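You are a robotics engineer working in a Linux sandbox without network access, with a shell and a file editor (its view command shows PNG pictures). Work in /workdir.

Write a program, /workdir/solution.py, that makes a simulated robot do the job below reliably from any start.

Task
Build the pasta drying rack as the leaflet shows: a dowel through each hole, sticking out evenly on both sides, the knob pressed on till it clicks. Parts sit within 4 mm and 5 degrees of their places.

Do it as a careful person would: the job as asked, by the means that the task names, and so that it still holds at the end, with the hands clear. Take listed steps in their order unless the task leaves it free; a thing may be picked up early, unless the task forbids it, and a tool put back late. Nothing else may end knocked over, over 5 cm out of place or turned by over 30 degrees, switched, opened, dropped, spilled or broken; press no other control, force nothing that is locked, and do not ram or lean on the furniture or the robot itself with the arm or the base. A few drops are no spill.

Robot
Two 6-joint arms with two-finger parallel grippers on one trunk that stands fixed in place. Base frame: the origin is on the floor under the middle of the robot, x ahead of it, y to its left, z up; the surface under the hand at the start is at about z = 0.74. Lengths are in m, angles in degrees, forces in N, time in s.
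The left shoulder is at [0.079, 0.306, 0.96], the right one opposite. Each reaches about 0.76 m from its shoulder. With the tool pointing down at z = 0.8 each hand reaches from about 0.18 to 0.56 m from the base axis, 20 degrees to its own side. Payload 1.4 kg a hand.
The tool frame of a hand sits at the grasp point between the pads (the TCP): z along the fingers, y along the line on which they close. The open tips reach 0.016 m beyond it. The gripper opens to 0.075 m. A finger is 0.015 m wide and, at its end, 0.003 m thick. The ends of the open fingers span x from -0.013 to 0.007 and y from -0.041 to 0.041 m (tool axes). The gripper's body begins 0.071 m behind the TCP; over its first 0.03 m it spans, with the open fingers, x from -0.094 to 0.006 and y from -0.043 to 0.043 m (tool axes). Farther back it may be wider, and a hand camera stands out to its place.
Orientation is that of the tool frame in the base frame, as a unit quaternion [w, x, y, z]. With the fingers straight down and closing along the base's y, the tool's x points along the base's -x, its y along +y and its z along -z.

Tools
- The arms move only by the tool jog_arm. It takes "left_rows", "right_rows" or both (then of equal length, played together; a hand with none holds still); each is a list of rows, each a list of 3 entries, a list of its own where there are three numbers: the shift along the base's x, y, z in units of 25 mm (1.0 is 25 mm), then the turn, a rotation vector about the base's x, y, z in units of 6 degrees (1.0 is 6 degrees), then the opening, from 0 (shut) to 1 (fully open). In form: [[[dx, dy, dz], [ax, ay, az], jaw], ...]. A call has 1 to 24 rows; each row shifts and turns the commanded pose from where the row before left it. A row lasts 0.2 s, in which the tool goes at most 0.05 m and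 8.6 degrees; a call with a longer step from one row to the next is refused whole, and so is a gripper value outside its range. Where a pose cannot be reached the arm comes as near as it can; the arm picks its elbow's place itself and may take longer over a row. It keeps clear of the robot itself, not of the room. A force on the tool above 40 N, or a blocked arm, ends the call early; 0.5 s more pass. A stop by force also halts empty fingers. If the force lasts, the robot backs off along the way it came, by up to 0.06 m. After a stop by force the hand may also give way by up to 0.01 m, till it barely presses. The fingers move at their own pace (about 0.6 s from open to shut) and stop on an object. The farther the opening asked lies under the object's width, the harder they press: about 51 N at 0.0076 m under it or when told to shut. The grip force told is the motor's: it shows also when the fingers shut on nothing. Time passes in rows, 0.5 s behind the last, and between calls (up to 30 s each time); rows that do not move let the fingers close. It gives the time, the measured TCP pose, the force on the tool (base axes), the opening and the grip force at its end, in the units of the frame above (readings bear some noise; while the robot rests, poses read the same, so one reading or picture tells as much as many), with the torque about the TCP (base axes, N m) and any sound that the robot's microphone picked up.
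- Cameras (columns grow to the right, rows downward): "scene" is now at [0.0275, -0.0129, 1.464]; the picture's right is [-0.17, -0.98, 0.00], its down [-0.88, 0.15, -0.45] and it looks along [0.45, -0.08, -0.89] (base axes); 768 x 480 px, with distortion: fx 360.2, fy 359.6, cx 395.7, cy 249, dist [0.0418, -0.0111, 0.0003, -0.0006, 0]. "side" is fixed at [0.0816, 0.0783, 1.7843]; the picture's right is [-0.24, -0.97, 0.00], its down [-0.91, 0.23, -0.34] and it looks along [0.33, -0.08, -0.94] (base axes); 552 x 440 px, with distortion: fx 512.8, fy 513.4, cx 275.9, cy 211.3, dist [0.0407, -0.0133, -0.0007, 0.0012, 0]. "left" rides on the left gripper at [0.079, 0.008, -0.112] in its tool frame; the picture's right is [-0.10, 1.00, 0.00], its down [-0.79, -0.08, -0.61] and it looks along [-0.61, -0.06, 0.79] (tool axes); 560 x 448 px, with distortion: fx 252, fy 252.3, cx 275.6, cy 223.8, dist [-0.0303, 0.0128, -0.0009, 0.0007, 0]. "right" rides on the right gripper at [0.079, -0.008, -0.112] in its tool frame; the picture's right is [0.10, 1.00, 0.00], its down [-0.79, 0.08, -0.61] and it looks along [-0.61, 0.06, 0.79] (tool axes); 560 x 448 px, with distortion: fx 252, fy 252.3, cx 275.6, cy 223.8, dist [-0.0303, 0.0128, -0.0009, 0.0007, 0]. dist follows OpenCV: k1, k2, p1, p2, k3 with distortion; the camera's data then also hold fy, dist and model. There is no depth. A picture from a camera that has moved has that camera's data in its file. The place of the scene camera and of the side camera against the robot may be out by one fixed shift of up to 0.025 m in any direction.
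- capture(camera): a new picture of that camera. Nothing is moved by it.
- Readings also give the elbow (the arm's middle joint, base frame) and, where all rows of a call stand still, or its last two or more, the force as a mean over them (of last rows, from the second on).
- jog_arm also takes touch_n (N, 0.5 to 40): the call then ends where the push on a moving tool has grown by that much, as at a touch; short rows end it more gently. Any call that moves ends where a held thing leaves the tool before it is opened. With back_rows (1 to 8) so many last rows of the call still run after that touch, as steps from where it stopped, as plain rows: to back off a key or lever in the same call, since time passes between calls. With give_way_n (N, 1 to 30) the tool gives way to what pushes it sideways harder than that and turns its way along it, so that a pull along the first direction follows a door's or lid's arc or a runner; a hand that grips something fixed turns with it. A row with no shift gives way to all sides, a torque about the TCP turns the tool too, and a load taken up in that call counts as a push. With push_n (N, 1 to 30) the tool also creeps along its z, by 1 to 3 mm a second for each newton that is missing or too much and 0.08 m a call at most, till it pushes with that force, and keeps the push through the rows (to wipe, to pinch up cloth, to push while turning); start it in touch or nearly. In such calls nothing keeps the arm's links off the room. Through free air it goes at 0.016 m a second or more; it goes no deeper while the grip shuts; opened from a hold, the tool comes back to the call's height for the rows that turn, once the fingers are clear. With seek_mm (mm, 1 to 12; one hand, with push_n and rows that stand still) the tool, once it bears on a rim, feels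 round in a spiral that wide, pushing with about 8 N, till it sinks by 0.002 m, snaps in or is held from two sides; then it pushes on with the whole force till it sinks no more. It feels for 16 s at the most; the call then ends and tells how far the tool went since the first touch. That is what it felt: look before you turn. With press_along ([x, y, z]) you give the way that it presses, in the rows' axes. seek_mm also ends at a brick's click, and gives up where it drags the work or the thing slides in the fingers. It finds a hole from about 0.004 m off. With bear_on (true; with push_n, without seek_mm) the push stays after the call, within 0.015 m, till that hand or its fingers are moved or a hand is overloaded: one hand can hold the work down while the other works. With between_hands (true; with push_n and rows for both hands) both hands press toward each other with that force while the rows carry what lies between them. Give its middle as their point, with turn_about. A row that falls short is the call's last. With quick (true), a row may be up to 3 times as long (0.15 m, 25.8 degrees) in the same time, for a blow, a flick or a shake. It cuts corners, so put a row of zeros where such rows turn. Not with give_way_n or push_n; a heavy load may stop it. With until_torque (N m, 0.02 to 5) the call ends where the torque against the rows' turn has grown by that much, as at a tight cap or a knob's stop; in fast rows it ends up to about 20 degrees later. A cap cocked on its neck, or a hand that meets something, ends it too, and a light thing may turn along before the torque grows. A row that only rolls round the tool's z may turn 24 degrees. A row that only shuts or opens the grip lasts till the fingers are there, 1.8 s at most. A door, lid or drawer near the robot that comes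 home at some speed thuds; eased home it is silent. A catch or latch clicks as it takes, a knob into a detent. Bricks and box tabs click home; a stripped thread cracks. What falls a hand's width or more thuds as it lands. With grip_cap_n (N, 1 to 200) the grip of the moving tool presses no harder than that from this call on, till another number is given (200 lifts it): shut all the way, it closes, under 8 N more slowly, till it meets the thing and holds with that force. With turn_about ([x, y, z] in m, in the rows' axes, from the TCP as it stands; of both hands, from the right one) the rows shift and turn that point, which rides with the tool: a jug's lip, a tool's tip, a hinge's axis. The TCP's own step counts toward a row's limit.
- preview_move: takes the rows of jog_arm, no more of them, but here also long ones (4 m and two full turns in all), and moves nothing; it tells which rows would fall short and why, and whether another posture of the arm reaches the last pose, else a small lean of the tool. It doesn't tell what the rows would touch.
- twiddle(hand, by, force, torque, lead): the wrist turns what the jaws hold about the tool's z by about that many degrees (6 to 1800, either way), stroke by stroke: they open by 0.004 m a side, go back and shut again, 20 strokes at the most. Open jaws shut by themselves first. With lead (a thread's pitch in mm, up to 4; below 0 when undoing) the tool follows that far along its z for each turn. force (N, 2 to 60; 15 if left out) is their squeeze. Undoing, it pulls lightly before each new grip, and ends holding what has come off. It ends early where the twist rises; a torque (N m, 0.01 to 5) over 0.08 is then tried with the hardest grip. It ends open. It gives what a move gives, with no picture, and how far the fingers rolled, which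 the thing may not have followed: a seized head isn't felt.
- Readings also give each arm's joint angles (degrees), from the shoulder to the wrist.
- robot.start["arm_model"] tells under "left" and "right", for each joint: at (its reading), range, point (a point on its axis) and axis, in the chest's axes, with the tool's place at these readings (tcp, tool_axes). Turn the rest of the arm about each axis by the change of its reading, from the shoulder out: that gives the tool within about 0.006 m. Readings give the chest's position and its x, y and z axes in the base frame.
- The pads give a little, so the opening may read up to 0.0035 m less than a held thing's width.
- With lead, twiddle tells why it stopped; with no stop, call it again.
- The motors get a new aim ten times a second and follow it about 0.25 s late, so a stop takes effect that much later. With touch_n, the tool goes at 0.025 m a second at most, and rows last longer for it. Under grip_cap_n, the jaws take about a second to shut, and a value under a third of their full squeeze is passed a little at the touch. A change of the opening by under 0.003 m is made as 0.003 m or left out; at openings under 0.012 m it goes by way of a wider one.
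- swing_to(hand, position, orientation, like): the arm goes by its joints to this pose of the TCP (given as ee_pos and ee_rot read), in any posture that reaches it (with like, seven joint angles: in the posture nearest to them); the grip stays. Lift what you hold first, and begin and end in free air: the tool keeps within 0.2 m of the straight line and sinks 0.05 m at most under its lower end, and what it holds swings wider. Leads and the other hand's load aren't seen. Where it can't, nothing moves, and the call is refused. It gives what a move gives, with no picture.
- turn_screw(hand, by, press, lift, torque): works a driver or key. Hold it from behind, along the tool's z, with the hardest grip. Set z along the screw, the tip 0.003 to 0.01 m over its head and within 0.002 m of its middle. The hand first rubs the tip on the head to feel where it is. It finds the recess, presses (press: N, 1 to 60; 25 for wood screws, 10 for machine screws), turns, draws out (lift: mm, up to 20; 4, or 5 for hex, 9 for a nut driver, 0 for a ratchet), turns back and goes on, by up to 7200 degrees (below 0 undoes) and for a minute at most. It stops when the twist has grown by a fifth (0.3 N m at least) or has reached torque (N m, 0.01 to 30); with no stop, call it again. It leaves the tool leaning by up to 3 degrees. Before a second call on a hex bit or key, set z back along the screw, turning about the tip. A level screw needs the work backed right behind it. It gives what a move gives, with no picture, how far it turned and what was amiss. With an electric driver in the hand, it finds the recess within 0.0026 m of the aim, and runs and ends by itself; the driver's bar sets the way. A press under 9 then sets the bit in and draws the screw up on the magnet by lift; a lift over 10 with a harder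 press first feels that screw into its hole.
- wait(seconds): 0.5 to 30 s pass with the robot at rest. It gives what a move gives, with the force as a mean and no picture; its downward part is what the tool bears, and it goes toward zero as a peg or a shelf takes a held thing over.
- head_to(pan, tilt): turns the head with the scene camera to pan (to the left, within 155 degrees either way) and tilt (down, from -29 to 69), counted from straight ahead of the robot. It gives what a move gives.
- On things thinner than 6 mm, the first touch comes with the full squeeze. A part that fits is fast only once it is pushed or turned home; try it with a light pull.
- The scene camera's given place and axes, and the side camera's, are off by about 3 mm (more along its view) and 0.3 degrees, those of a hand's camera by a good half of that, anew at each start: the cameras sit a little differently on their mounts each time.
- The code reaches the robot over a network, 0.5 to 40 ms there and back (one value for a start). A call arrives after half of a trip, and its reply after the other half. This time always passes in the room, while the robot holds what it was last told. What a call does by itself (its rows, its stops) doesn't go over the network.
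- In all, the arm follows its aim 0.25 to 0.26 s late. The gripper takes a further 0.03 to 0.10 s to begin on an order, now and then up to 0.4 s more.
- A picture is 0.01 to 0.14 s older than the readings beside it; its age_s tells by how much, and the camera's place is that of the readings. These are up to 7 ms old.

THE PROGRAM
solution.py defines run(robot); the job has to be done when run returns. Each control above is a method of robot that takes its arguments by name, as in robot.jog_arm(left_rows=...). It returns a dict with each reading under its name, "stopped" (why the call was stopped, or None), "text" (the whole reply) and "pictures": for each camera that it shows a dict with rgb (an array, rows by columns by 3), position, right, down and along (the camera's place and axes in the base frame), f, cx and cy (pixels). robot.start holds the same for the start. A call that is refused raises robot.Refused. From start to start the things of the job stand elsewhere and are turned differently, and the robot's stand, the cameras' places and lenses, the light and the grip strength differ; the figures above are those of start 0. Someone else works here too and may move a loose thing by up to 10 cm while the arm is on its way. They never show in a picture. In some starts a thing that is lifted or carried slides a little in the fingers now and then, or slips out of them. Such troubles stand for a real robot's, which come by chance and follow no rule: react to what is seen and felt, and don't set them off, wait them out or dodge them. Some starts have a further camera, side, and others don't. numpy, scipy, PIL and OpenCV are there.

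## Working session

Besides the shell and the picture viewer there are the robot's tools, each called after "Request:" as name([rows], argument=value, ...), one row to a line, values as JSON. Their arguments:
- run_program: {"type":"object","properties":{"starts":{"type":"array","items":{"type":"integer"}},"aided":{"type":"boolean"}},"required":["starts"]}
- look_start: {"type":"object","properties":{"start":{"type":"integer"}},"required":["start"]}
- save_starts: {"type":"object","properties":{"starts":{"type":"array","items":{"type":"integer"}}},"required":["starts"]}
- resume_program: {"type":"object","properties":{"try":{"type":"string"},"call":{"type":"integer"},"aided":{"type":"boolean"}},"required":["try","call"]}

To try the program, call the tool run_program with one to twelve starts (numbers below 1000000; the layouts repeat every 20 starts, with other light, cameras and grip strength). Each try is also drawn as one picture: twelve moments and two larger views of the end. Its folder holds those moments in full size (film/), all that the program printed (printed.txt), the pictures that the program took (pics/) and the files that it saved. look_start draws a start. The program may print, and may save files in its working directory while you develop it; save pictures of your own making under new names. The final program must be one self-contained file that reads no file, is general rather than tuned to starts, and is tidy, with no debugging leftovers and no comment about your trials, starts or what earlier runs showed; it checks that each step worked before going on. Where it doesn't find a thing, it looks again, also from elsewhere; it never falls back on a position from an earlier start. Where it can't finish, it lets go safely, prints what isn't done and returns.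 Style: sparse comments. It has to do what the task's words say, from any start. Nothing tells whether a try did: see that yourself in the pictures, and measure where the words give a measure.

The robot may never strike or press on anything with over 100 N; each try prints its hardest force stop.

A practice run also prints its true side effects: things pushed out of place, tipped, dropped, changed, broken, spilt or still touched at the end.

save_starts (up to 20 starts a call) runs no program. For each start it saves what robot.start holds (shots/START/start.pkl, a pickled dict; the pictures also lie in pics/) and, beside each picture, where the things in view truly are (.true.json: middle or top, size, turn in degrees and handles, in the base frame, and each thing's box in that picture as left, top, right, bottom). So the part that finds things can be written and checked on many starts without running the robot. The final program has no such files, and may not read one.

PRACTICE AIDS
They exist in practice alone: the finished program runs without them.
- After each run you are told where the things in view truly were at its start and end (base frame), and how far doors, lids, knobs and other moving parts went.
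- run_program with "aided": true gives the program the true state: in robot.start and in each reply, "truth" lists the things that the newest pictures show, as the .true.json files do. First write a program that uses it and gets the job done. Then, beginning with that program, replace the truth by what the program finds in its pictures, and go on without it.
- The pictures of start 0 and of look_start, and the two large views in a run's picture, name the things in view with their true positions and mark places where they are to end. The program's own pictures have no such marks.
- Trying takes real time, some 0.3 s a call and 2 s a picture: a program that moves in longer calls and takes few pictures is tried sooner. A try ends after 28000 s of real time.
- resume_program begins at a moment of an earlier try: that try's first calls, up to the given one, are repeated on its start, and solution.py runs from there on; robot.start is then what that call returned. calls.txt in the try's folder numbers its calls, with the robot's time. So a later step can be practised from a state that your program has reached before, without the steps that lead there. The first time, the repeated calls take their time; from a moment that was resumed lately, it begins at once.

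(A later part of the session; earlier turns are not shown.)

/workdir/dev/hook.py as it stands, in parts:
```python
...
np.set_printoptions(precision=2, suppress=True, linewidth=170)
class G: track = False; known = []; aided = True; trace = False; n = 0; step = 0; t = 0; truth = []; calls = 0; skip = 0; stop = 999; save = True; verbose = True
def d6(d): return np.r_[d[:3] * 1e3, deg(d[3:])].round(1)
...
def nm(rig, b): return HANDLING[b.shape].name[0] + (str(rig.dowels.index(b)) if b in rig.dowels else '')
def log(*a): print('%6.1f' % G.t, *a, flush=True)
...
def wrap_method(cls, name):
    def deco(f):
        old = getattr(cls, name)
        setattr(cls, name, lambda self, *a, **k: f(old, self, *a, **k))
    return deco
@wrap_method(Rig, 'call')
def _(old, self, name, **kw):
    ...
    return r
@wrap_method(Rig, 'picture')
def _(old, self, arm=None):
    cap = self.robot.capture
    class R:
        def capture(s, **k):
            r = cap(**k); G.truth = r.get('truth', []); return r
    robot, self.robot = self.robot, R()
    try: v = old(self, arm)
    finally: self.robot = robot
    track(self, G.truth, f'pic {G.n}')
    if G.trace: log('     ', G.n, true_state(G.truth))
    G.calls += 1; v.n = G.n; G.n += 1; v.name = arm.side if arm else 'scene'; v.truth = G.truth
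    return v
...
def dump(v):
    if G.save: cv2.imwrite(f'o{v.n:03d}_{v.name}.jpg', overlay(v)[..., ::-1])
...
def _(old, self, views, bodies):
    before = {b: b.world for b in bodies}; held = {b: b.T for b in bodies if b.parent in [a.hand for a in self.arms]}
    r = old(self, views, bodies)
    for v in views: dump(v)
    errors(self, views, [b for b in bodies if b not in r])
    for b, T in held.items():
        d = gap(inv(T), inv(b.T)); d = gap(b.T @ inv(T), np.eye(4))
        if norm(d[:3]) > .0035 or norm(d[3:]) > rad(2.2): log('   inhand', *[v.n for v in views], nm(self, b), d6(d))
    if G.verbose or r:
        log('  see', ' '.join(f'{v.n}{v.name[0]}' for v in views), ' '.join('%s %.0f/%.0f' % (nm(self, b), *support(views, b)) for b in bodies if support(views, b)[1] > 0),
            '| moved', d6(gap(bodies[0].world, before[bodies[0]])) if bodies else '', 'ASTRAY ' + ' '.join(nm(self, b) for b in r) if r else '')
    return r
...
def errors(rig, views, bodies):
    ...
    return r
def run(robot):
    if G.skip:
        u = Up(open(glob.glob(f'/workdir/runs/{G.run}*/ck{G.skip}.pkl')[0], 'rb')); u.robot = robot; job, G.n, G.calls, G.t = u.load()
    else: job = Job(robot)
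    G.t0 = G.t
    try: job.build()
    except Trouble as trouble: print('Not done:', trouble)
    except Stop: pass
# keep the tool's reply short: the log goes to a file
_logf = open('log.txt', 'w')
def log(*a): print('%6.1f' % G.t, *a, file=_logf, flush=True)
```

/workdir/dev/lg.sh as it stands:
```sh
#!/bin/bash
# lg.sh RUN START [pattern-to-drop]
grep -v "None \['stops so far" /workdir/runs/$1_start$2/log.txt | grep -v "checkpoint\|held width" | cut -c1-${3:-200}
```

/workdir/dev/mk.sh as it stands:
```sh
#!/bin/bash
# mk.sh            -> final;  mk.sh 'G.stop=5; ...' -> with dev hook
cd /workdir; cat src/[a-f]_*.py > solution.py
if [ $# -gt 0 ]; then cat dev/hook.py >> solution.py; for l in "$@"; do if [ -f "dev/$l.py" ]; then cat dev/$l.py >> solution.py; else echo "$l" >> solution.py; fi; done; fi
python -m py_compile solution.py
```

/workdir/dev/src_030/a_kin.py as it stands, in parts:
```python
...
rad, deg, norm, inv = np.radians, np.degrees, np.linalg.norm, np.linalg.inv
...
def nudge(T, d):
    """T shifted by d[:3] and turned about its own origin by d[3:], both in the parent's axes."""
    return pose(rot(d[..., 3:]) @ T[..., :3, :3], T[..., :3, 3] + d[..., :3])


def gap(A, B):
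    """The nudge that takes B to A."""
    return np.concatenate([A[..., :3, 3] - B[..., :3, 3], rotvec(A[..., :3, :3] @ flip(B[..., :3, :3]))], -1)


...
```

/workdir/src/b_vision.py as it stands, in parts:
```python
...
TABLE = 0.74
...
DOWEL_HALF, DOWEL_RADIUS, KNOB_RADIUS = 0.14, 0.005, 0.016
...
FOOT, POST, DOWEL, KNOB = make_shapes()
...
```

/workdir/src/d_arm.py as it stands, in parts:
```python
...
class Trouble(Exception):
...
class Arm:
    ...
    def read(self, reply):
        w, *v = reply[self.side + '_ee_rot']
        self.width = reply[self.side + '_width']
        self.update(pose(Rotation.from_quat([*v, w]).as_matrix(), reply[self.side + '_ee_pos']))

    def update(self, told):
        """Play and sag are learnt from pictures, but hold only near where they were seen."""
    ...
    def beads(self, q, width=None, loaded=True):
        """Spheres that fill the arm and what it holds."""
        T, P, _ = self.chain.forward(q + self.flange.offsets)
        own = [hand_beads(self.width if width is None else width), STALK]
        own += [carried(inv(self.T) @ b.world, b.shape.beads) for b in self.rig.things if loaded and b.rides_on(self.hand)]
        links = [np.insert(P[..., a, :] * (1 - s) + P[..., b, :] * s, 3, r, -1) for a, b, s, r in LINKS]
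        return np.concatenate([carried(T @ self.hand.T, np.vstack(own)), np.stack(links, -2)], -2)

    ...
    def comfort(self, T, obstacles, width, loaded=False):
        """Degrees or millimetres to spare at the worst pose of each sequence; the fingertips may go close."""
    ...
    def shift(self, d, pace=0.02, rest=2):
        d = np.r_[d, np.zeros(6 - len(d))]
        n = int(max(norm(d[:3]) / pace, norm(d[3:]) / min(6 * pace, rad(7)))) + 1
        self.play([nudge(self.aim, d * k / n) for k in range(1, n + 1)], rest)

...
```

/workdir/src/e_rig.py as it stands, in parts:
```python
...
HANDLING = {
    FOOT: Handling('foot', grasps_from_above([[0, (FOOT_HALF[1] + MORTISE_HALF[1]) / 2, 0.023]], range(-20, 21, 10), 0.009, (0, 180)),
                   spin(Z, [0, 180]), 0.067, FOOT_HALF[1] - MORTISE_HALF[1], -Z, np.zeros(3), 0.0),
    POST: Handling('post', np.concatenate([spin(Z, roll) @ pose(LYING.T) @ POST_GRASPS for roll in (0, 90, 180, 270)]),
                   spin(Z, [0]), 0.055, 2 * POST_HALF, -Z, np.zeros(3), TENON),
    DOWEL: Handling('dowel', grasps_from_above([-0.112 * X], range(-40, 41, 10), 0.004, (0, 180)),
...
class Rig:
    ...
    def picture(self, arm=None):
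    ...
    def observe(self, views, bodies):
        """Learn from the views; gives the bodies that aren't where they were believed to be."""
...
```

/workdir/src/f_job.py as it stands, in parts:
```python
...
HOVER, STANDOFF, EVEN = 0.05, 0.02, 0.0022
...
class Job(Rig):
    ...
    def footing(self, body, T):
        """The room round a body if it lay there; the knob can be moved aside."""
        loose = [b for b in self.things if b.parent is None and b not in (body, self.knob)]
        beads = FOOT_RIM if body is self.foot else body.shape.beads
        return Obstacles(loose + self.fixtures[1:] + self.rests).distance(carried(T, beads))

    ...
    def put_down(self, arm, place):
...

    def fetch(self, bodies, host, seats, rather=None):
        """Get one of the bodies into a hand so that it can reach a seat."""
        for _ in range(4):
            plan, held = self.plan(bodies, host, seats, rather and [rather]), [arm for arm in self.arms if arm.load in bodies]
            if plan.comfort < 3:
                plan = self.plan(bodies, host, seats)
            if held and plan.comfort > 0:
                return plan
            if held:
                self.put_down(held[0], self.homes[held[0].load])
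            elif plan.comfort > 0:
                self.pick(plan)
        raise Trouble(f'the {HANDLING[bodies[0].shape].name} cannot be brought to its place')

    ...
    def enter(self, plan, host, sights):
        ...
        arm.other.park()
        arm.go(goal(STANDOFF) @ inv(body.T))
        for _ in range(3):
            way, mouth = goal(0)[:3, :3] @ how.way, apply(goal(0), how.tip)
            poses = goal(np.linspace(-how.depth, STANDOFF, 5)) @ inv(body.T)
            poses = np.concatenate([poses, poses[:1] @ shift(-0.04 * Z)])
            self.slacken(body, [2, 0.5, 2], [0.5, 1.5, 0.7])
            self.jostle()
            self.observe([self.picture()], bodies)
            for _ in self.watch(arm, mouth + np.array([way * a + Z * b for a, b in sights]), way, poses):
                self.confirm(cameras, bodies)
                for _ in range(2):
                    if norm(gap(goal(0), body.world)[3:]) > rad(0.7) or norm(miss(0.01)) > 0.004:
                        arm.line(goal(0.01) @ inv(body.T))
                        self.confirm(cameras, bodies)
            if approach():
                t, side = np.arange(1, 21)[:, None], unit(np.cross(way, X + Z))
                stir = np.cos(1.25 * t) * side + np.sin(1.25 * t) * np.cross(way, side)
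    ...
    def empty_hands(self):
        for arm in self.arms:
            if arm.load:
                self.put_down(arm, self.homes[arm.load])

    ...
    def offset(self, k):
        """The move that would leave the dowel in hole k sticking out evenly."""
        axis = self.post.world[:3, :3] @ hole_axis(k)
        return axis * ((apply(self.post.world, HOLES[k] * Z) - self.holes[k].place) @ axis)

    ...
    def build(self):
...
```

```bash
cd /workdir; python - <<'E'
def sub(f, a, b, n=1):
    s = open(f).read(); assert s.count(a) == n, (f, a, s.count(a)); open(f, 'w').write(s.replace(a, b))
f = 'src/f_job.py'
sub(f, '''    def fetch(self, bodies, host, seats, rather=None):
''', '''    def set_aside(self, arm):
        """Put what the hand holds back where it lay, or else on a free place near there."""
        body, home = arm.load, self.homes[arm.load]
        low = shift((TABLE + DOWEL_RADIUS - home[2, 3]) * Z * (body.shape is DOWEL)) @ home
        places = nudge(low, self.rng.normal(size=(2000, 6)) * [0.1, 0.1, 0, 0, 0, 0.6])
        places = np.concatenate([home[None], places[self.footing(body, places) > 0.012]])
        T, obstacles, width = places[:, None] @ inv(body.T), arm.obstacles(), HANDLING[body.shape].opening
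        ease = np.minimum(arm.comfort(T, obstacles, width), arm.comfort(shift(HOVER * Z) @ T, obstacles, width, True))
        if ease.max() < 0:
            raise Trouble(f'there is no place to put the {HANDLING[body.shape].name} down')
        self.put_down(arm, places[np.argmax(np.minimum(ease, 10) - 20 * norm(gap(places, home)[:, :3], axis=1))])

    def fetch(self, bodies, host, seats, rather=None):
''')
sub(f, "self.put_down(held[0], self.homes[held[0].load])", "self.set_aside(held[0])")
sub(f, "self.put_down(arm, self.homes[arm.load])", "self.set_aside(arm)")
sub(f, '''            self.observe([self.picture()], bodies)
            for _ in self.watch''', '''            self.observe([self.picture(arm), self.picture()], bodies)
            for _ in self.watch''')
sub(f, '''

def run(robot):
    job = Job(robot)
    try:
        job.build()
    except Trouble as trouble:
        print('Not done:', trouble)
''', '''
    def give_up(self, trouble):
        for step in (self.empty_hands, self.empty_hands, self.get_ready):
            with suppress(Trouble):
                step()
        undone = ['the post is not in the foot'] * (self.post.parent is not self.foot)
        undone += [f'hole {k + 1} has no dowel' if dowel is None else f'dowel {k + 1} is uneven'
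                   for k, dowel in enumerate(self.holes) if dowel is None or norm(self.offset(k)) > EVEN]
        undone += ['the knob is not on'] * (self.knob.parent is not self.post)
        undone += [f'the {arm.side} hand found no safe place to let go' for arm in self.arms if arm.load]
        print(f'Stopped because {trouble}. Not done: {"; ".join(undone) or "the last check"}.')


def run(robot):
    job = Job(robot)
    try:
        job.build()
    except Trouble as trouble:
        job.give_up(trouble)
''')
f = 'dev/hook.py'
sub(f, "    except Trouble as trouble: print('Not done:', trouble)\n    except Stop: pass", "    except Trouble as trouble: job.give_up(trouble)\n    except Stop: pass\n    finally: pickle.dump(G.rec, open('rec.pkl', 'wb'))")
sub(f, "class G: track", "class G: rec = []; over = True; track")
sub(f, "G.calls += 1; v.n = G.n;", "G.calls += 1; v.call = G.calls; v.gain = self.gains[arm.side if arm else 'scene']; v.n = G.n;")
sub(f, '''    errors(self, views, [b for b in bodies if b not in r])
''', '''    errors(self, views, [b for b in bodies if b not in r])
    who = {a.hand: a.side for a in self.arms}; who.update({self.foot: 'f', self.post: 'p', None: None})
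    G.rec.append(dict(t=G.t, step=G.step, views=[(v.call, v.name, v.n, v.eye.world, v.beads.astype(np.float32), v.gain, v.truth) for v in views],
                      things={nm(self, b): (b.world, who[b.parent]) for b in self.things}, hands={a.side: a.T for a in self.arms},
                      bodies=[nm(self, b) for b in bodies if b not in r], where=[f.name for f in traceback.extract_stack() if f.name != '_'][-3:]))
''')
sub(f, "    return d\ndef errors", "    return d if G.over or body.parent is None and abs(d) > 0.007 else 0\ndef errors")
sub(f, "@wrap_method(Rig, 'picture')", '''@wrap_method(Arm, 'reaches')
def _(old, self, aims):
    G.calls += 1; r = old(self, aims)
    if not r: log('   preview says no', self.side)
    return r
@wrap_method(Rig, 'picture')''')
E
sed -n 1,12p runs/034_start5/calls.txt | cut -c1-120; dev/mk.sh 'G.verbose=False; G.over=False'
```

```text
1 4.9 s jog_arm
2 7.6 s jog_arm
3 8.8 s head_to
4 9.8 s wait
5 9.8 s preview_move
6 9.8 s preview_move
7 9.8 s preview_move
8 9.8 s preview_move
9 9.8 s preview_move
10 9.9 s preview_move
11 9.9 s preview_move
12 9.9 s preview_move
```

Request:
run_program(starts=[1,3,5,6,7,8], aided=true)

```text
start 1: the program ran to its end; ended at 892 s after 698 calls; force stops 0; side effects: none; picture: runs/035_start1/film.png
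truly, at the start (base frame, m): rack foot middle [0.405, -0.09, 0.755], turned -105.0 degrees; rack post middle [0.339, 0.059, 0.754], turned -86.0 degrees; long dowel middle [0.332, 0.248, 0.757], turned 0.0 degrees; long dowel middle [0.333, 0.208, 0.757], turned 0.0 degrees; long dowel middle [0.353, -0.245, 0.757], turned -1.0 degrees; long dowel middle [0.352, -0.285, 0.757], turned -1.0 degrees; long dowel middle [0.333, 0.168, 0.757], turned 0.0 degrees; long dowel middle [0.333, 0.129, 0.757], turned 0.0 degrees; long dowel middle [0.352, -0.325, 0.757], turned -1.0 degrees; long dowel middle [0.351, -0.364, 0.757], turned -1.0 degrees; red knob middle [0.249, -0.128, 0.756], turned -98.0 degrees; dowel rest middle [0.333, 0.188, 0.748], turned -90.0 degrees; dowel rest middle [0.352, -0.304, 0.748], turned -91.0 degrees; leaflet middle [0.634, -0.038, 0.873], turned -92.0 degrees; long peppermint stick middle [0.465, 0.346, 0.758], turned -90.0 degrees
truly, at the end (base frame, m): rack foot middle [0.366, -0.089, 0.755], turned -134.0 degrees; rack post middle [0.366, -0.089, 0.889], turned -134.0 degrees; long dowel middle [0.366, -0.09, 0.976], turned 46.0 degrees; long dowel middle [0.365, -0.091, 0.928], turned 45.0 degrees; long dowel middle [0.366, -0.089, 0.856], turned -44.0 degrees; long dowel middle [0.365, -0.089, 0.904], turned -44.0 degrees; long dowel middle [0.365, -0.09, 0.88], turned 45.0 degrees; long dowel middle [0.365, -0.09, 0.832], turned 45.0 degrees; long dowel middle [0.366, -0.088, 0.952], turned -44.0 degrees; long dowel middle [0.365, -0.088, 1.0], turned -44.0 degrees; red knob middle [0.226, -0.065, 0.756], turned 35.0 degrees; gingerbread man middle [0.245, 0.518, 0.778], turned -90.0 degrees; short peppermint stick middle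 [0.27, 0.462, 0.769], turned -90.0 degrees; fir tree cookie middle [0.295, 0.518, 0.779], turned -90.0 degrees; short peppermint stick middle [0.32, 0.462, 0.769], turned -90.0 degrees; surfboard cookie middle [0.345, 0.518, 0.783], turned -90.0 degrees
Stopped because there is no free way for the right arm. Not done: the knob is not on.

start 3: the program ran to its end; ended at 1507 s after 1085 calls; force stops 0; side effects: none; picture: runs/035_start3/film.png
truly, at the start (base frame, m): rack foot middle [0.301, -0.052, 0.755], turned 84.0 degrees; rack post middle [0.351, 0.07, 0.754], turned -90.0 degrees; long dowel middle [0.338, 0.28, 0.757], turned 5.0 degrees; long dowel middle [0.341, 0.24, 0.757], turned 5.0 degrees; long dowel middle [0.323, -0.192, 0.757], turned 10.0 degrees; long dowel middle [0.331, -0.231, 0.757], turned 10.0 degrees; long dowel middle [0.345, 0.2, 0.757], turned 5.0 degrees; long dowel middle [0.349, 0.162, 0.757], turned 5.0 degrees; long dowel middle [0.338, -0.27, 0.757], turned 10.0 degrees; long dowel middle [0.345, -0.309, 0.757], turned 10.0 degrees; red knob middle [0.459, -0.069, 0.756], turned -160.0 degrees; dowel rest middle [0.343, 0.221, 0.748], turned -85.0 degrees; dowel rest middle [0.334, -0.25, 0.748], turned -80.0 degrees; long peppermint stick middle [0.465, 0.346, 0.758], turned -90.0 degrees; leaflet middle [0.623, -0.073, 0.873], turned -89.0 degrees; short peppermint stick middle [0.32, 0.462, 0.769], turned -90.0 degrees
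truly, at the end (base frame, m): rack foot middle [0.327, -0.066, 0.755], turned 46.0 degrees; rack post middle [0.327, -0.066, 0.889], turned -134.0 degrees; long dowel middle [0.328, -0.064, 0.976], turned 46.0 degrees; long dowel middle [0.328, -0.066, 0.928], turned 46.0 degrees; long dowel middle [0.326, -0.065, 0.856], turned -44.0 degrees; long dowel middle [0.327, -0.066, 0.904], turned -44.0 degrees; long dowel middle [0.329, -0.064, 0.88], turned 45.0 degrees; long dowel middle [0.327, -0.067, 0.832], turned 45.0 degrees; long dowel middle [0.327, -0.065, 0.952], turned -44.0 degrees; long dowel middle [0.327, -0.065, 1.0], turned -44.0 degrees; red knob middle [0.327, -0.066, 1.036], turned -68.0 degrees; gingerbread man middle [0.245, 0.518, 0.778], turned -90.0 degrees; short peppermint stick middle [0.27, 0.462, 0.769], turned -90.0 degrees; fir tree cookie middle [0.295, 0.518, 0.779], turned -90.0 degrees; short peppermint stick middle [0.32, 0.462, 0.769], turned -90.0 degrees; surfboard cookie middle [0.345, 0.518, 0.783], turned -90.0 degrees

start 5: the program ran to its end; ended at 1645 s after 1166 calls; force stops 0; side effects: none; picture: runs/035_start5/film.png
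truly, at the start (base frame, m): rack foot middle [0.368, -0.112, 0.755], turned -90.0 degrees; rack post middle [0.298, 0.03, 0.754], turned -91.0 degrees; long dowel middle [0.269, 0.208, 0.757], turned 5.0 degrees; long dowel middle [0.272, 0.168, 0.757], turned 5.0 degrees; long dowel middle [0.319, -0.316, 0.757], turned -1.0 degrees; long dowel middle [0.319, -0.356, 0.757], turned -1.0 degrees; long dowel middle [0.276, 0.128, 0.757], turned 5.0 degrees; long dowel middle [0.28, 0.089, 0.757], turned 5.0 degrees; long dowel middle [0.318, -0.396, 0.757], turned -1.0 degrees; long dowel middle [0.317, -0.435, 0.757], turned -1.0 degrees; red knob middle [0.269, -0.143, 0.756], turned 103.0 degrees; dowel rest middle [0.274, 0.148, 0.748], turned -85.0 degrees; dowel rest middle [0.318, -0.375, 0.748], turned -91.0 degrees; long peppermint stick middle [0.415, 0.296, 0.758], turned -90.0 degrees; leaflet middle [0.581, -0.101, 0.873], turned -87.0 degrees; short peppermint stick middle [0.27, 0.412, 0.769], turned -90.0 degrees
truly, at the end (base frame, m): rack foot middle [0.295, -0.123, 0.755], turned -136.0 degrees; rack post middle [0.295, -0.123, 0.889], turned -136.0 degrees; long dowel middle [0.295, -0.123, 0.976], turned 44.0 degrees; long dowel middle [0.295, -0.123, 0.928], turned 44.0 degrees; long dowel middle [0.295, -0.123, 0.856], turned -46.0 degrees; long dowel middle [0.296, -0.124, 0.904], turned -46.0 degrees; long dowel middle [0.294, -0.123, 0.88], turned 44.0 degrees; long dowel middle [0.295, -0.123, 0.832], turned 45.0 degrees; long dowel middle [0.294, -0.122, 0.952], turned -46.0 degrees; long dowel middle [0.296, -0.124, 1.0], turned -45.0 degrees; red knob middle [0.295, -0.123, 1.036], turned -45.0 degrees; gingerbread man middle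 [0.195, 0.468, 0.778], turned -90.0 degrees; fir tree cookie middle [0.245, 0.468, 0.779], turned -90.0 degrees; surfboard cookie middle [0.295, 0.468, 0.783], turned -90.0 degrees; short peppermint stick middle [0.22, 0.412, 0.769], turned -90.0 degrees; short peppermint stick middle [0.27, 0.412, 0.769], turned -90.0 degrees

start 6: the program ran to its end; ended at 1389 s after 1057 calls; force stops 0; side effects: none; picture: runs/035_start6/film.png
truly, at the start (base frame, m): rack foot middle [0.382, -0.107, 0.755], turned -85.0 degrees; rack post middle [0.354, 0.026, 0.754], turned -93.0 degrees; long dowel middle [0.359, 0.215, 0.757], turned 3.0 degrees; long dowel middle [0.362, 0.175, 0.757], turned 3.0 degrees; long dowel middle [0.327, -0.285, 0.757], turned -6.0 degrees; long dowel middle [0.323, -0.324, 0.757], turned -6.0 degrees; long dowel middle [0.364, 0.135, 0.757], turned 3.0 degrees; long dowel middle [0.367, 0.096, 0.757], turned 3.0 degrees; long dowel middle [0.319, -0.364, 0.757], turned -6.0 degrees; long dowel middle [0.314, -0.403, 0.757], turned -6.0 degrees; red knob middle [0.259, -0.117, 0.756], turned 31.0 degrees; dowel rest middle [0.321, -0.344, 0.748], turned -96.0 degrees; dowel rest middle [0.363, 0.155, 0.748], turned -87.0 degrees; leaflet middle [0.624, -0.123, 0.873], turned -89.0 degrees; long peppermint stick middle [0.465, 0.296, 0.758], turned -90.0 degrees; short peppermint stick middle [0.27, 0.412, 0.769], turned -90.0 degrees
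truly, at the end (base frame, m): rack foot middle [0.345, -0.124, 0.755], turned -136.0 degrees; rack post middle [0.345, -0.123, 0.889], turned -136.0 degrees; long dowel middle [0.345, -0.122, 0.976], turned 44.0 degrees; long dowel middle [0.345, -0.124, 0.928], turned 44.0 degrees; long dowel middle [0.346, -0.124, 0.856], turned -46.0 degrees; long dowel middle [0.345, -0.124, 0.904], turned -46.0 degrees; long dowel middle [0.344, -0.125, 0.88], turned 43.0 degrees; long dowel middle [0.346, -0.123, 0.832], turned 44.0 degrees; long dowel middle [0.345, -0.123, 0.952], turned -46.0 degrees; long dowel middle [0.346, -0.125, 1.0], turned -46.0 degrees; red knob middle [0.345, -0.123, 1.036], turned -30.0 degrees; gingerbread man middle [0.245, 0.468, 0.778], turned -90.0 degrees; fir tree cookie middle [0.295, 0.468, 0.779], turned -90.0 degrees; short peppermint stick middle [0.27, 0.412, 0.769], turned -90.0 degrees; surfboard cookie middle [0.345, 0.468, 0.783], turned -90.0 degrees; short peppermint stick middle [0.32, 0.412, 0.769], turned -90.0 degrees

start 7: the program ran to its end; ended at 925 s after 740 calls; force stops 0; side effects: none; picture: runs/035_start7/film.png
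truly, at the start (base frame, m): rack foot middle [0.282, -0.006, 0.755], turned -84.0 degrees; rack post middle [0.298, 0.127, 0.754], turned -93.0 degrees; long dowel middle [0.272, 0.334, 0.757], turned 5.0 degrees; long dowel middle [0.275, 0.294, 0.757], turned 5.0 degrees; long dowel middle [0.322, -0.209, 0.757], turned 5.0 degrees; long dowel middle [0.325, -0.249, 0.757], turned 5.0 degrees; long dowel middle [0.278, 0.254, 0.757], turned 5.0 degrees; long dowel middle [0.282, 0.215, 0.757], turned 5.0 degrees; long dowel middle [0.328, -0.289, 0.757], turned 5.0 degrees; long dowel middle [0.331, -0.328, 0.757], turned 5.0 degrees; red knob middle [0.326, -0.149, 0.756], turned -175.0 degrees; dowel rest middle [0.277, 0.275, 0.748], turned -85.0 degrees; dowel rest middle [0.327, -0.268, 0.748], turned -85.0 degrees; leaflet middle [0.579, 0.045, 0.873], turned -93.0 degrees; long peppermint stick middle [0.415, 0.396, 0.758], turned -90.0 degrees; gingerbread roof middle [0.415, 0.481, 0.755], turned -90.0 degrees
truly, at the end (base frame, m): rack foot middle [0.293, -0.033, 0.755], turned -135.0 degrees; rack post middle [0.293, -0.033, 0.889], turned -135.0 degrees; long dowel middle [0.293, -0.034, 0.976], turned 45.0 degrees; long dowel middle [0.293, -0.033, 0.928], turned 44.0 degrees; long dowel middle [0.293, -0.032, 0.856], turned -45.0 degrees; long dowel middle [0.293, -0.033, 0.904], turned -45.0 degrees; long dowel middle [0.292, -0.034, 0.88], turned 44.0 degrees; long dowel middle [0.293, -0.033, 0.832], turned 43.0 degrees; long dowel middle [0.293, -0.033, 0.952], turned -45.0 degrees; long dowel middle [0.294, -0.034, 1.0], turned -45.0 degrees; red knob middle [0.293, -0.033, 1.036], turned 141.0 degrees; short peppermint stick middle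 [0.22, 0.512, 0.769], turned -90.0 degrees; short peppermint stick middle [0.27, 0.512, 0.769], turned -90.0 degrees; gingerbread man middle [0.195, 0.568, 0.778], turned -90.0 degrees; fir tree cookie middle [0.245, 0.568, 0.779], turned -90.0 degrees; surfboard cookie middle [0.295, 0.568, 0.783], turned -90.0 degrees

start 8: the program ran to its end; ended at 1369 s after 999 calls; force stops 0; side effects: none; picture: runs/035_start8/film.png
truly, at the start (base frame, m): rack foot middle [0.44, -0.035, 0.755], turned -89.0 degrees; rack post middle [0.39, 0.114, 0.754], turned -88.0 degrees; long dowel middle [0.384, 0.305, 0.757], turned 6.0 degrees; long dowel middle [0.388, 0.265, 0.757], turned 6.0 degrees; long dowel middle [0.422, -0.185, 0.757], turned -2.0 degrees; long dowel middle [0.421, -0.225, 0.757], turned -2.0 degrees; long dowel middle [0.392, 0.225, 0.757], turned 6.0 degrees; long dowel middle [0.396, 0.187, 0.757], turned 6.0 degrees; long dowel middle [0.42, -0.265, 0.757], turned -2.0 degrees; long dowel middle [0.418, -0.304, 0.757], turned -2.0 degrees; red knob middle [0.336, -0.035, 0.756], turned 110.0 degrees; dowel rest middle [0.42, -0.244, 0.748], turned -92.0 degrees; dowel rest middle [0.39, 0.246, 0.748], turned -84.0 degrees; leaflet middle [0.679, -0.017, 0.873], turned -89.0 degrees; long peppermint stick middle [0.515, 0.396, 0.758], turned -90.0 degrees; short peppermint stick middle [0.32, 0.512, 0.769], turned -90.0 degrees
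truly, at the end (base frame, m): rack foot middle [0.399, -0.037, 0.755], turned -136.0 degrees; rack post middle [0.398, -0.037, 0.889], turned -136.0 degrees; long dowel middle [0.399, -0.036, 0.976], turned 44.0 degrees; long dowel middle [0.398, -0.038, 0.928], turned 45.0 degrees; long dowel middle [0.399, -0.037, 0.856], turned -46.0 degrees; long dowel middle [0.398, -0.038, 0.904], turned -45.0 degrees; long dowel middle [0.398, -0.038, 0.88], turned 44.0 degrees; long dowel middle [0.399, -0.036, 0.832], turned 45.0 degrees; long dowel middle [0.399, -0.038, 0.952], turned -46.0 degrees; long dowel middle [0.398, -0.036, 1.0], turned -46.0 degrees; red knob middle [0.398, -0.037, 1.036], turned -100.0 degrees; gingerbread man middle [0.295, 0.568, 0.778], turned -90.0 degrees; short peppermint stick middle [0.32, 0.512, 0.769], turned -90.0 degrees; fir tree cookie middle [0.345, 0.568, 0.779], turned -90.0 degrees; short peppermint stick middle [0.37, 0.512, 0.769], turned -90.0 degrees; cookie rack middle [0.345, 0.55, 0.747], turned -90.0 degrees
```

```bash
cd /workdir; for s in 1 7 3; do echo "=== $s"; dev/lg.sh 035 $s 170 | grep -v "STEP\|entered\| enter \|ERR\| slide \| put \|pick\|slid\|TRUE\|dowel rest"; done
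```

```text
=== 1
  10.3   find 0 missing []
 123.9    TRUTH moved red knob [ 249. -128.  756.] -98.0 -> [226. -65. 756.] 35.0 @ pic 16
 144.3    TRUTH moved rack foot [405. -90. 755.] -105.0 -> [365. -88. 755.] -134.0 @ pic 23
 214.2    inhand 42 43 d0 [-1.7 -0.3  3.2  0.   1.2  0.1]
 345.3    inhand 86 87 d6 [-2.2 -0.2  3.2  0.   1.3  0.1]
 467.3    inhand 126 127 d2 [-2.7  0.8 -2.7 -0.  -0.5 -0.1]
 591.9    inhand 170 171 d1 [-4.2  0.1 -1.4 -0.  -0.3 -0. ]
 786.5  REGRIP [-3.87  3.99 -0.01]
 859.3    preview says no right
 859.3    preview says no right
 859.3    preview says no right
 866.9   find 231 missing []
 866.9    preview says no right
 873.0   find 232 missing []
 873.0    preview says no right
 878.3   find 233 missing []
 878.3    preview says no right
 878.3    preview says no right
 878.3    preview says no right
 885.4   find 234 missing []
 885.4    preview says no right
 885.4    preview says no right
=== 7
   9.6   find 0 missing []
  79.7   see 8r f 49/52 p 260/270 d4 84/88 d5 20/32 d7 63/68 | moved [ 0.2 -0.5 -0.   0.   0.   0.1] ASTRAY d6
 117.2    TRUTH moved rack foot [282.  -6. 755.] -84.0 -> [299. -27. 755.] -135.0 @ pic 16
 184.1    inhand 35 36 d4 [-7.4  0.1 -0.8 -0.   0.2 -0.1]
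 208.8    TRUTH moved rack foot [299. -27. 755.] -135.0 -> [293. -33. 755.] -135.0 @ pic 44
 208.8   see 44r d4 34/94 f 26/60 | moved [-0.1  0.   0.2 -0.1  0.1 -0. ] ASTRAY p
 208.8   see 44r  | moved [0. 0. 0. 0. 0. 0.] ASTRAY d4 p f
 208.8 TROUBLE the dowel is not where it was @ ['thread:1726', 'enter:1536', 'confirm:1374']
 217.4   find 45 missing []
 232.8    TRUTH new long dowel [314. 166. 745.] 4.0 @ pic 48
 250.0    inhand 51 52 k [-2.2 -0.4  3.3 -0.3  0.8  0.3]
 257.8    TRUTH moved red knob [ 326. -149.  756.] -175.0 -> [ 323. -165.  756.] 170.0 @ pic 55
 286.8    inhand 62 d4 [-4.3 -0.   2.2  0.   0.5  0. ]
 422.5    inhand 104 105 d7 [-5.5  0.1 -2.  -0.   0.8 -0.1]
 600.5    inhand 162 163 d3 [ 4.   0.1  3.1 -0.2  4.9 -0.4]
 603.7    inhand 164 165 d3 [-0.7 -0.1 -1.9  0.1 -3.2  0.5]
 611.2    inhand 166 d3 [-3.7  0.1  1.6 -0.  -1.  -0.1]
 832.0   see 231r 232s  | moved [0. 0. 0. 0. 0. 0.] ASTRAY k
 837.4   see 233r 234s k 15/32 p 83/92 | moved [-0.7  0.3 -0.3 -0.9  0.7  0.1] ASTRAY f
 872.6    !! ['heard: snap']
=== 3
   9.8   find 0 missing []
 116.8    TRUTH moved rack foot [301. -52. 755.] 84.0 -> [327. -65. 755.] 46.0 @ pic 16
 140.1    preview says no right
 140.1    preview says no right
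 140.1    preview says no right
 190.8    inhand 36 37 k [-2.1 -0.   5.5  0.7  0.6 -0.7]
 197.7    TRUTH moved red knob [459. -69. 756.] -160.0 -> [443.  58. 756.] -130.0 @ pic 38
 332.5    inhand 82 83 d6 [-3.7 -0.1 -0.  -0.   0.3 -0.1]
 529.0    inhand 150 151 d3 [-1.5 -0.1 -0.3  0.   2.9 -0.1]
 621.0    inhand 180 181 d5 [-3.5 -0.1 -1.2  0.   0.3  0. ]
 826.5  REGRIP [ 1.8  1.8 -0. ]
 877.4  REGRIP [-1.91 -1.91  0.02]
1042.3 TROUBLE the dowels keep shifting @ ['even_out:1747']
1049.3   find 255 missing []
1168.7  REGRIP [-1.67  1.65  0.01]
1254.3  REGRIP [ 1.81  1.81 -0.01]
1285.3 TROUBLE the dowels keep shifting @ ['even_out:1747']
1298.8   find 288 missing []
1333.5    preview says no right
1333.5    preview says no right
1333.5    preview says no right
1457.2    !! ['heard: snap']
```

```bash
cd /workdir; for s in 5 6 8; do echo "=== $s"; dev/lg.sh 035 $s 150 | grep -v "STEP\|entered\| enter \|ERR\| slide \| put \|pick\|slid\|TRUE\|dowel rest\|preview"; done; dev/lg.sh 035 1 200 | tail -22
```

```text
=== 5
   9.8   find 0 missing []
  55.4   see 4l f 112/114 p 112/112 k 56/56 d0 68/96 d1 46/70 d2 36/57 d3 40/60 d4 110/126 | moved [-1.8 -0.7 -0.2  0.  -0.   0. ] ASTRAY d7
 113.8    inhand 12 13 k [-1.6  0.6  3.1  0.5 -3.1 -0.1]
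 124.5    TRUTH moved red knob [ 269. -143.  756.] 103.0 -> [ 296. -258.  756.] -17.0 @ pic 16
 146.2    TRUTH moved rack foot [ 368. -112.  755.] -90.0 -> [ 295. -123.  755.] -136.0 @ pic 23
 214.8    inhand 42 43 d4 [-4.1 -0.5  6.  -0.  -0.5 -0.2]
 339.9    inhand 83 84 d7 [-0.2  0.1  3.7  0.  -0.2 -0.2]
 339.9 TROUBLE there is no free way for the left arm @ ['thread:1726', 'enter:1515', 'go:972']
 344.8   find 85 missing []
 344.8 TROUBLE there is no free way for the left arm @ ['thread:1726', 'enter:1515', 'go:972']
 349.8   find 86 missing []
 349.8 TROUBLE there is no free way for the left arm @ ['thread:1726', 'enter:1515', 'go:972']
 355.2   find 87 missing []
 367.1    inhand 88 89 d7 [ 4.9 -0.2  3.8  0.   1.4 -0.2]
 400.0    inhand 100 d7 [-4.6  0.3  0.9 -0.  -0.5  0.4]
 431.1  REGRIP [-2.83 -2.92 -0.  ]
 937.1  REGRIP [ 2.54 -2.47 -0.03]
 980.5  REGRIP [ 4.59 -4.53 -0.06]
1030.7  REGRIP [ 4.12 -4.   -0.03]
1192.8 TROUBLE the dowels keep shifting @ ['even_out:1747']
1198.8   find 282 missing []
1359.5  REGRIP [ 1.54  1.6  -0.01]
1453.6   see 308r d4 80/93 d7 87/100 d6 93/104 d5 92/96 f 12/12 | moved [-0.8  1.7 -0.  -0.3 -0.5 -0.2] ASTRAY p
1453.6  REGRIP [ 1.98  2.07 -0.01]
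1485.7 TROUBLE the dowels keep shifting @ ['even_out:1747']
1500.5   find 316 missing []
1552.6    inhand 323 324 k [-5.2  2.1  8.6 -0.2  2.   0.2]
1573.1    inhand 333 334 k [ 2.  -0.3 -3.6  0.1  1.3  0.2]
1590.4    !! ['heard: snap']
1613.9   see 344r d4 91/105 d7 92/108 d6 104/112 d5 92/98 f 40/42 | moved [-0.4  0.8 -0.1 -0.5 -0.2 -0.8] ASTRAY p
=== 6
   9.7   find 0 missing []
 111.9    inhand 14 15 k [-5.4  0.1 10.6 -0.4  2.1  0.2]
 118.8    TRUTH moved red knob [ 259. -117.  756.] 31.0 -> [ 460. -264.  756.] 16.0 @ pic 16
 142.6    TRUTH moved rack foot [ 382. -107.  755.] -85.0 -> [ 345. -124.  755.] -136.0 @ pic 23
 279.8  REGRIP [ 2.25  2.25 -0.01]
 384.0    inhand 93 94 d6 [-1.5 -0.3  3.3  0.   0.9  0.1]
 511.2    inhand 134 135 d7 [-3.4  0.7 -1.  -0.2  2.2 -0.6]
 515.2    inhand 136 137 d7 [ 1.8 -0.5  3.2 -0.2 -4.4  0.4]
 661.6    inhand 181 182 d3 [-3.5 -0.1  0.7 -0.   0.5 -0. ]
 789.2  REGRIP [-1.99  2.    0.02]
 879.3  REGRIP [-2.21  2.23  0.03]
 934.8  REGRIP [ 2.13  2.14 -0.01]
1011.8    inhand 261 262 k [-5.2  0.1 10.   0.   1.8 -0. ]
1044.5   see 277r 278s p 94/104 f 28/31 | moved [-0.3  0.4 -0.4  0.   0.1  0. ] ASTRAY k
1046.7    inhand 279 280 k [ 4.3  0.1 -2.2 -0.   0.3 -0.1]
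1089.3    !! ['heard: snap']
1156.3  REGRIP [ 1.64 -1.65 -0.03]
1214.8  REGRIP [ 1.98  1.98 -0.02]
1301.8   see 327r d2 92/104 d6 96/106 d7 104/110 d3 96/109 f 43/44 | moved [-0.7 -0.7 -0.   0.1 -0.4 -0.5] ASTRAY p
1301.8  REGRIP [ 1.74  1.74 -0.02]
=== 8
   9.5   find 0 missing []
 124.3    TRUTH moved red knob [336. -35. 756.] 110.0 -> [255. -41. 756.] -131.0 @ pic 16
 145.5    TRUTH moved rack foot [440. -35. 755.] -89.0 -> [399. -37. 755.] -136.0 @ pic 23
 156.5    TRUTH moved rack post [390. 114. 754.] -88.0 -> [327. 126. 754.] -88.0 @ pic 24
 156.5   see 24l  | moved [0. 0. 0. 0. 0. 0.] ASTRAY p
 282.2  REGRIP [ 1.69  1.67 -0.  ]
 327.1    inhand 71 72 d1 [ 4.6 -0.  -0.7 -0.  -0.8 -0. ]
 333.9    inhand 73 d1 [ 2.5 -0.  -2.9  0.  -0.2 -0. ]
 388.1  REGRIP [-6.14  6.31  0.03]
 432.6    inhand 97 98 d7 [-3.7  0.3 -2.1  0.  -0.8  0.2]
 563.5    inhand 139 140 d2 [-3.8 -0.3 -0.2 -0.  -0.1 -0.1]
 705.3  REGRIP [ 2.31 -2.38 -0.01]
 827.1    inhand 213 214 d6 [-4.  -1.3 -0.7  0.1  0.1  0.3]
 948.5  REGRIP [ 2.67  2.65 -0.  ]
1001.1  REGRIP [2.01 2.   0.01]
1081.0  REGRIP [ 2.04  2.01 -0.01]
1185.2  REGRIP [-1.54  1.58  0.01]
1205.2 TROUBLE the dowels keep shifting @ ['even_out:1747']
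1220.0   find 274 missing []
1315.1    !! ['heard: snap']
 866.9   find 231 missing []
 866.9  pick k right grasp 5 comfort 18 [232.49 -74.01 756.13]
 866.9    preview says no right
 866.9 TROUBLE there is no free way for the right arm @ ['press_knob:1752', 'fetch:1458', 'pick:1416', 'grasp:1391', 'go:972']
 873.0    ERR 232 f [ -5. -14.   0.] k [-9. -7.  0.]
 873.0   find 232 missing []
 873.0  pick k right grasp 4 comfort 16 [232.54 -74.08 756.13]
 873.0    preview says no right
 873.0 TROUBLE there is no free way for the right arm @ ['press_knob:1752', 'fetch:1458', 'pick:1416', 'grasp:1391', 'go:972']
 878.3    ERR 233 f [ -6. -14.   0.] k [-9. -7.  0.]
 878.3   find 233 missing []
 878.3  pick k right grasp 4 comfort 14 [232.57 -74.13 756.13]
 878.3    preview says no right
 878.3    preview says no right
 878.3    preview says no right
 878.3 TROUBLE there is no free way for the right arm @ ['press_knob:1752', 'fetch:1458', 'pick:1416', 'grasp:1391', 'go:972']
 885.4    ERR 234 f [ -5. -14.   0.] k [-7. -9.  0.]
 885.4   find 234 missing []
 885.4  pick k right grasp 5 comfort 11 [232.58 -74.1  756.13]
 885.4    preview says no right
 885.4    preview says no right
 885.4 TROUBLE there is no free way for the right arm @ ['press_knob:1752', 'fetch:1458', 'pick:1416', 'grasp:1391', 'go:972']
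```

```bash
cd /workdir; for s in 3 5 8; do echo "=== $s"; dev/lg.sh 035 $s 190 | grep "TRUE\|REGRIP\|slide\|STEP 1[678]" | tail -22; done
```

```text
=== 3
 508.4    TRUE post [327. -66. 889.] 0:-2.8 1:-1.4 2:1.4 3:0.0 4:-0.7 | est -1.6 -0.8 0.5 1.7 -0.3
 599.6  slide 138(1.6/-0.2) 111(1.6/-0.2) 93(1.5/1.4) 65(1.8/0.4) 43(1.9/1.5) 17(2.0/1.5) 1(2.1/1.5) 1(2.0/1.5) foot [ 0.1 -0.1  0. ]
 602.5    TRUE post [327. -66. 889.] 0:-2.1 1:-1.4 2:0.7 3:-0.7 4:-1.4 5:1.4 | est -1.6 -0.8 0.5 1.7 -0.4 1.9
 658.2  slide 136(1.8/0.0) 112(1.7/0.3) 84(1.5/0.0) 61(1.7/0.2) 35(1.7/0.3) 15(1.6/1.6) 1(1.6/1.7) foot [ 0.5  0.4 -0. ]
 681.3    TRUE post [327. -65. 889.] 0:-2.8 1:-1.4 2:1.4 3:0.0 4:2.1 5:1.4 6:-2.1 | est -2.1 -0.8 1.8 1.7 2.4 1.8 1.4
 740.2  slide 144(1.5/1.4) 119(1.8/1.5) 94(1.6/1.6) 71(1.6/1.6) 46(2.0/1.6) 21(2.0/1.6) 1(1.9/1.7) foot [ 1.2 -0.3 -0.1]
 760.4    TRUE post [327. -65. 889.] 0:-2.8 1:-1.4 2:2.1 3:0.0 4:2.1 5:2.8 6:-2.1 7:-1.4 | est -2.1 -1.3 1.9 -0.0 2.4 2.4 1.4 -0.6
 760.4 STEP 16 even_out
 826.5  REGRIP [ 1.8  1.8 -0. ]
 855.3  slide 2(1.6/0.5) 0(-1.4/-0.6) foot [-0.1 -0.3  0. ]
 877.4  REGRIP [-1.91 -1.91  0.02]
 907.2  slide 2(1.3/-0.3) 1(1.6/-0.3) foot [-0.3 -0.2  0.1]
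1168.7  REGRIP [-1.67  1.65  0.01]
1191.8  slide 2(1.4/-0.3) 3(1.8/-0.2) 1(-1.5/0.3) foot [-0.1  0.2  0.1]
1254.3  REGRIP [ 1.81  1.81 -0.01]
1282.5  slide 1(1.2/0.3) 3(1.1/0.9) 0(1.5/0.8) foot [-0.3  0.2 -0.1]
1403.1    TRUE post [327. -66. 889.] 0:-0.7 1:-1.4 2:2.1 3:0.0 4:0.7 5:0.0 6:2.1 7:-1.4 | est -0.9 -1.4 1.8 -0.1 0.5 -0.4 1.6 -1.1
1403.1 STEP 17 press_knob
1462.7    TRUE post [327. -66. 889.] 0:-0.7 1:-1.4 2:2.8 3:0.0 4:0.7 5:-0.7 6:2.1 7:-0.7 | est -0.8 -1.4 1.9 -0.1 0.5 -0.4 1.7 -1.0
1462.7 STEP 18 even_out
1500.1    TRUE post [327. -66. 889.] 0:-0.7 1:-1.4 2:2.8 3:0.0 4:0.7 5:-0.7 6:2.1 7:-0.7 | est -0.3 -1.4 1.6 -0.3 0.7 -0.2 2.0 -0.8
1506.6    TRUE post [327. -66. 889.] 0:-0.7 1:-1.4 2:2.8 3:0.0 4:0.7 5:-0.7 6:2.1 7:-0.7 | est -0.3 -1.4 1.6 -0.3 0.7 -0.2 2.0 -0.8
=== 5
 651.6    TRUE post [ 295. -123.  889.] 0:-2.1 1:-1.4 2:-0.7 3:-1.4 4:0.7 5:-2.8 | est -1.9 -2.1 -0.9 -1.2 0.7 -2.0
 714.7  slide 136(1.7/-0.0) 118(1.9/1.5) 94(2.1/1.7) 70(2.2/1.7) 44(2.3/1.8) 20(2.5/1.8) 1(-2.5/-1.8) foot [1.  0.3 0.2]
 738.4    TRUE post [ 295. -123.  889.] 0:-2.1 1:-1.4 2:-0.7 3:-0.7 4:0.7 5:-2.1 6:-0.7 | est -1.6 -2.1 -0.5 -1.2 1.3 -2.1 0.5
 851.1  slide 139(1.6/0.0) 115(1.6/0.1) 89(1.7/0.2) 69(1.8/1.3) 45(1.9/1.4) 17(1.4/0.8) 2(1.4/1.4) 7(1.0/0.0) 7(2.1/1.0) 5(2.0/1.9) 1(2.1/2.1) foot [ 0.7 -0.2  0.2]
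 871.8    TRUE post [ 295. -123.  889.] 0:-1.4 1:-3.5 2:0.0 3:-5.7 4:0.0 5:-5.7 6:-1.4 7:2.1 | est -1.6 -2.5 -0.5 -5.3 1.3 -5.4 0.4 1.8
 871.8 STEP 16 even_out
 937.1  REGRIP [ 2.54 -2.47 -0.03]
 958.3  slide 3(1.4/0.4) 1(1.9/0.4) foot [ 0.1  0.  -0.1]
 980.5  REGRIP [ 4.59 -4.53 -0.06]
1004.8  slide 7(1.5/0.5) 1(1.7/0.6) 1(-1.7/-0.4) foot [-0.1 -0.3  0.1]
1030.7  REGRIP [ 4.12 -4.   -0.03]
1060.1  slide 6(1.7/0.2) 4(1.7/0.9) 3(1.9/1.8) 6(1.0/-0.2) 1(1.2/0.0) foot [ 0.6 -0.2 -0.1]
1359.5  REGRIP [ 1.54  1.6  -0.01]
1380.0  slide 1(1.0/0.2) 0(1.1/0.1) foot [ 0.1 -0.   0.1]
1453.6  REGRIP [ 1.98  2.07 -0.01]
1482.8  slide 1(1.0/0.3) 2(1.5/0.3) 1(1.9/0.3) foot [0.3 0.  0. ]
1541.9    TRUE post [ 295. -123.  889.] 0:0.0 1:0.0 2:-1.4 3:1.4 4:0.0 5:-1.4 6:-0.7 7:1.4 | est -0.6 -0.0 -1.4 1.5 -0.5 -1.5 -0.5 1.1
1541.9 STEP 17 press_knob
1595.3    TRUE post [ 295. -123.  889.] 0:0.0 1:0.0 2:-0.7 3:1.4 4:0.0 5:-1.4 6:0.0 7:1.4 | est -0.6 -0.0 -1.4 1.4 -0.5 -1.5 -0.5 1.2
1595.3 STEP 18 even_out
1637.9    TRUE post [ 295. -123.  889.] 0:0.0 1:0.0 2:-0.7 3:1.4 4:0.0 5:-1.4 6:0.0 7:1.4 | est -0.5 -0.4 -1.5 1.2 -0.5 -1.5 -0.9 1.3
1644.6    TRUE post [ 295. -123.  889.] 0:0.0 1:0.0 2:-0.7 3:1.4 4:0.0 5:-1.4 6:0.0 7:1.4 | est -0.5 -0.4 -1.5 1.2 -0.5 -1.5 -0.9 1.3
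=== 8
 705.3  REGRIP [ 2.31 -2.38 -0.01]
 726.5  slide 3(1.4/0.3) 1(1.5/0.3) foot [-0.3  0.1  0.1]
 729.3    TRUE post [398. -37. 889.] 0:0.7 1:0.7 2:-3.5 3:0.0 4:-0.7 5:0.0 | est 1.5 0.2 -2.5 -0.4 0.2 -0.6
 787.5  slide 137(1.3/-0.1) 114(1.9/0.1) 94(1.6/1.5) 64(1.9/0.1) 45(2.1/1.7) 20(2.4/1.7) 1(2.7/1.7) 0(-2.6/-1.7) foot [ 0.6 -0.  -0.2]
 812.9    TRUE post [398. -37. 889.] 0:0.7 1:1.4 2:-3.5 3:0.0 4:-0.7 5:0.0 6:-1.4 | est 1.7 0.2 -3.2 -0.3 -0.1 -0.6 -0.3
 864.8  slide 134(1.5/-0.3) 110(1.6/-0.3) 84(1.6/-0.3) 59(1.6/-0.2) 36(1.8/-0.0) 17(1.7/1.5) 0(-1.9/-1.5) foot [ 0.6  0.1 -0.1]
 886.3    TRUE post [398. -37. 889.] 0:1.4 1:0.7 2:-3.5 3:0.7 4:-0.7 5:2.1 6:-3.5 7:-0.7 | est 1.7 0.3 -3.1 0.0 -0.0 2.0 -0.3 -0.8
 886.3 STEP 16 even_out
 948.5  REGRIP [ 2.67  2.65 -0.  ]
 976.5  slide 2(1.1/0.1) 1(1.1/0.2) foot [-0.2  0.2  0. ]
1001.1  REGRIP [2.01 2.   0.01]
1019.5  slide 3(1.4/0.1) 0(1.7/0.1) foot [-0.1  0.   0. ]
1081.0  REGRIP [ 2.04  2.01 -0.01]
1115.3  slide 1(0.8/0.3) foot [0. 0. 0.]
1185.2  REGRIP [-1.54  1.58  0.01]
1202.3  slide 2(-0.1/-0.2) foot [0. 0. 0.]
1260.0    TRUE post [398. -37. 889.] 0:1.4 1:0.7 2:-0.7 3:0.7 4:-0.7 5:1.4 6:2.1 7:-0.7 | est 0.9 0.6 -0.9 -0.0 -1.1 1.2 1.5 -1.3
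1260.0 STEP 17 press_knob
1320.7    TRUE post [398. -37. 889.] 0:1.4 1:0.7 2:-0.7 3:0.7 4:-0.7 5:1.4 6:1.4 7:-0.7 | est 0.9 0.6 -0.9 0.1 -1.1 1.3 1.5 -1.2
1320.7 STEP 18 even_out
1362.7    TRUE post [398. -37. 889.] 0:1.4 1:0.7 2:-0.7 3:0.7 4:-0.7 5:1.4 6:1.4 7:-0.7 | est 0.7 0.2 -1.1 -0.5 -1.5 0.1 0.8 -1.1
1368.8    TRUE post [398. -37. 889.] 0:1.4 1:0.7 2:-0.7 3:0.7 4:-0.7 5:1.4 6:1.4 7:-0.7 | est 0.7 0.2 -1.1 -0.5 -1.5 0.1 0.8 -1.1
```

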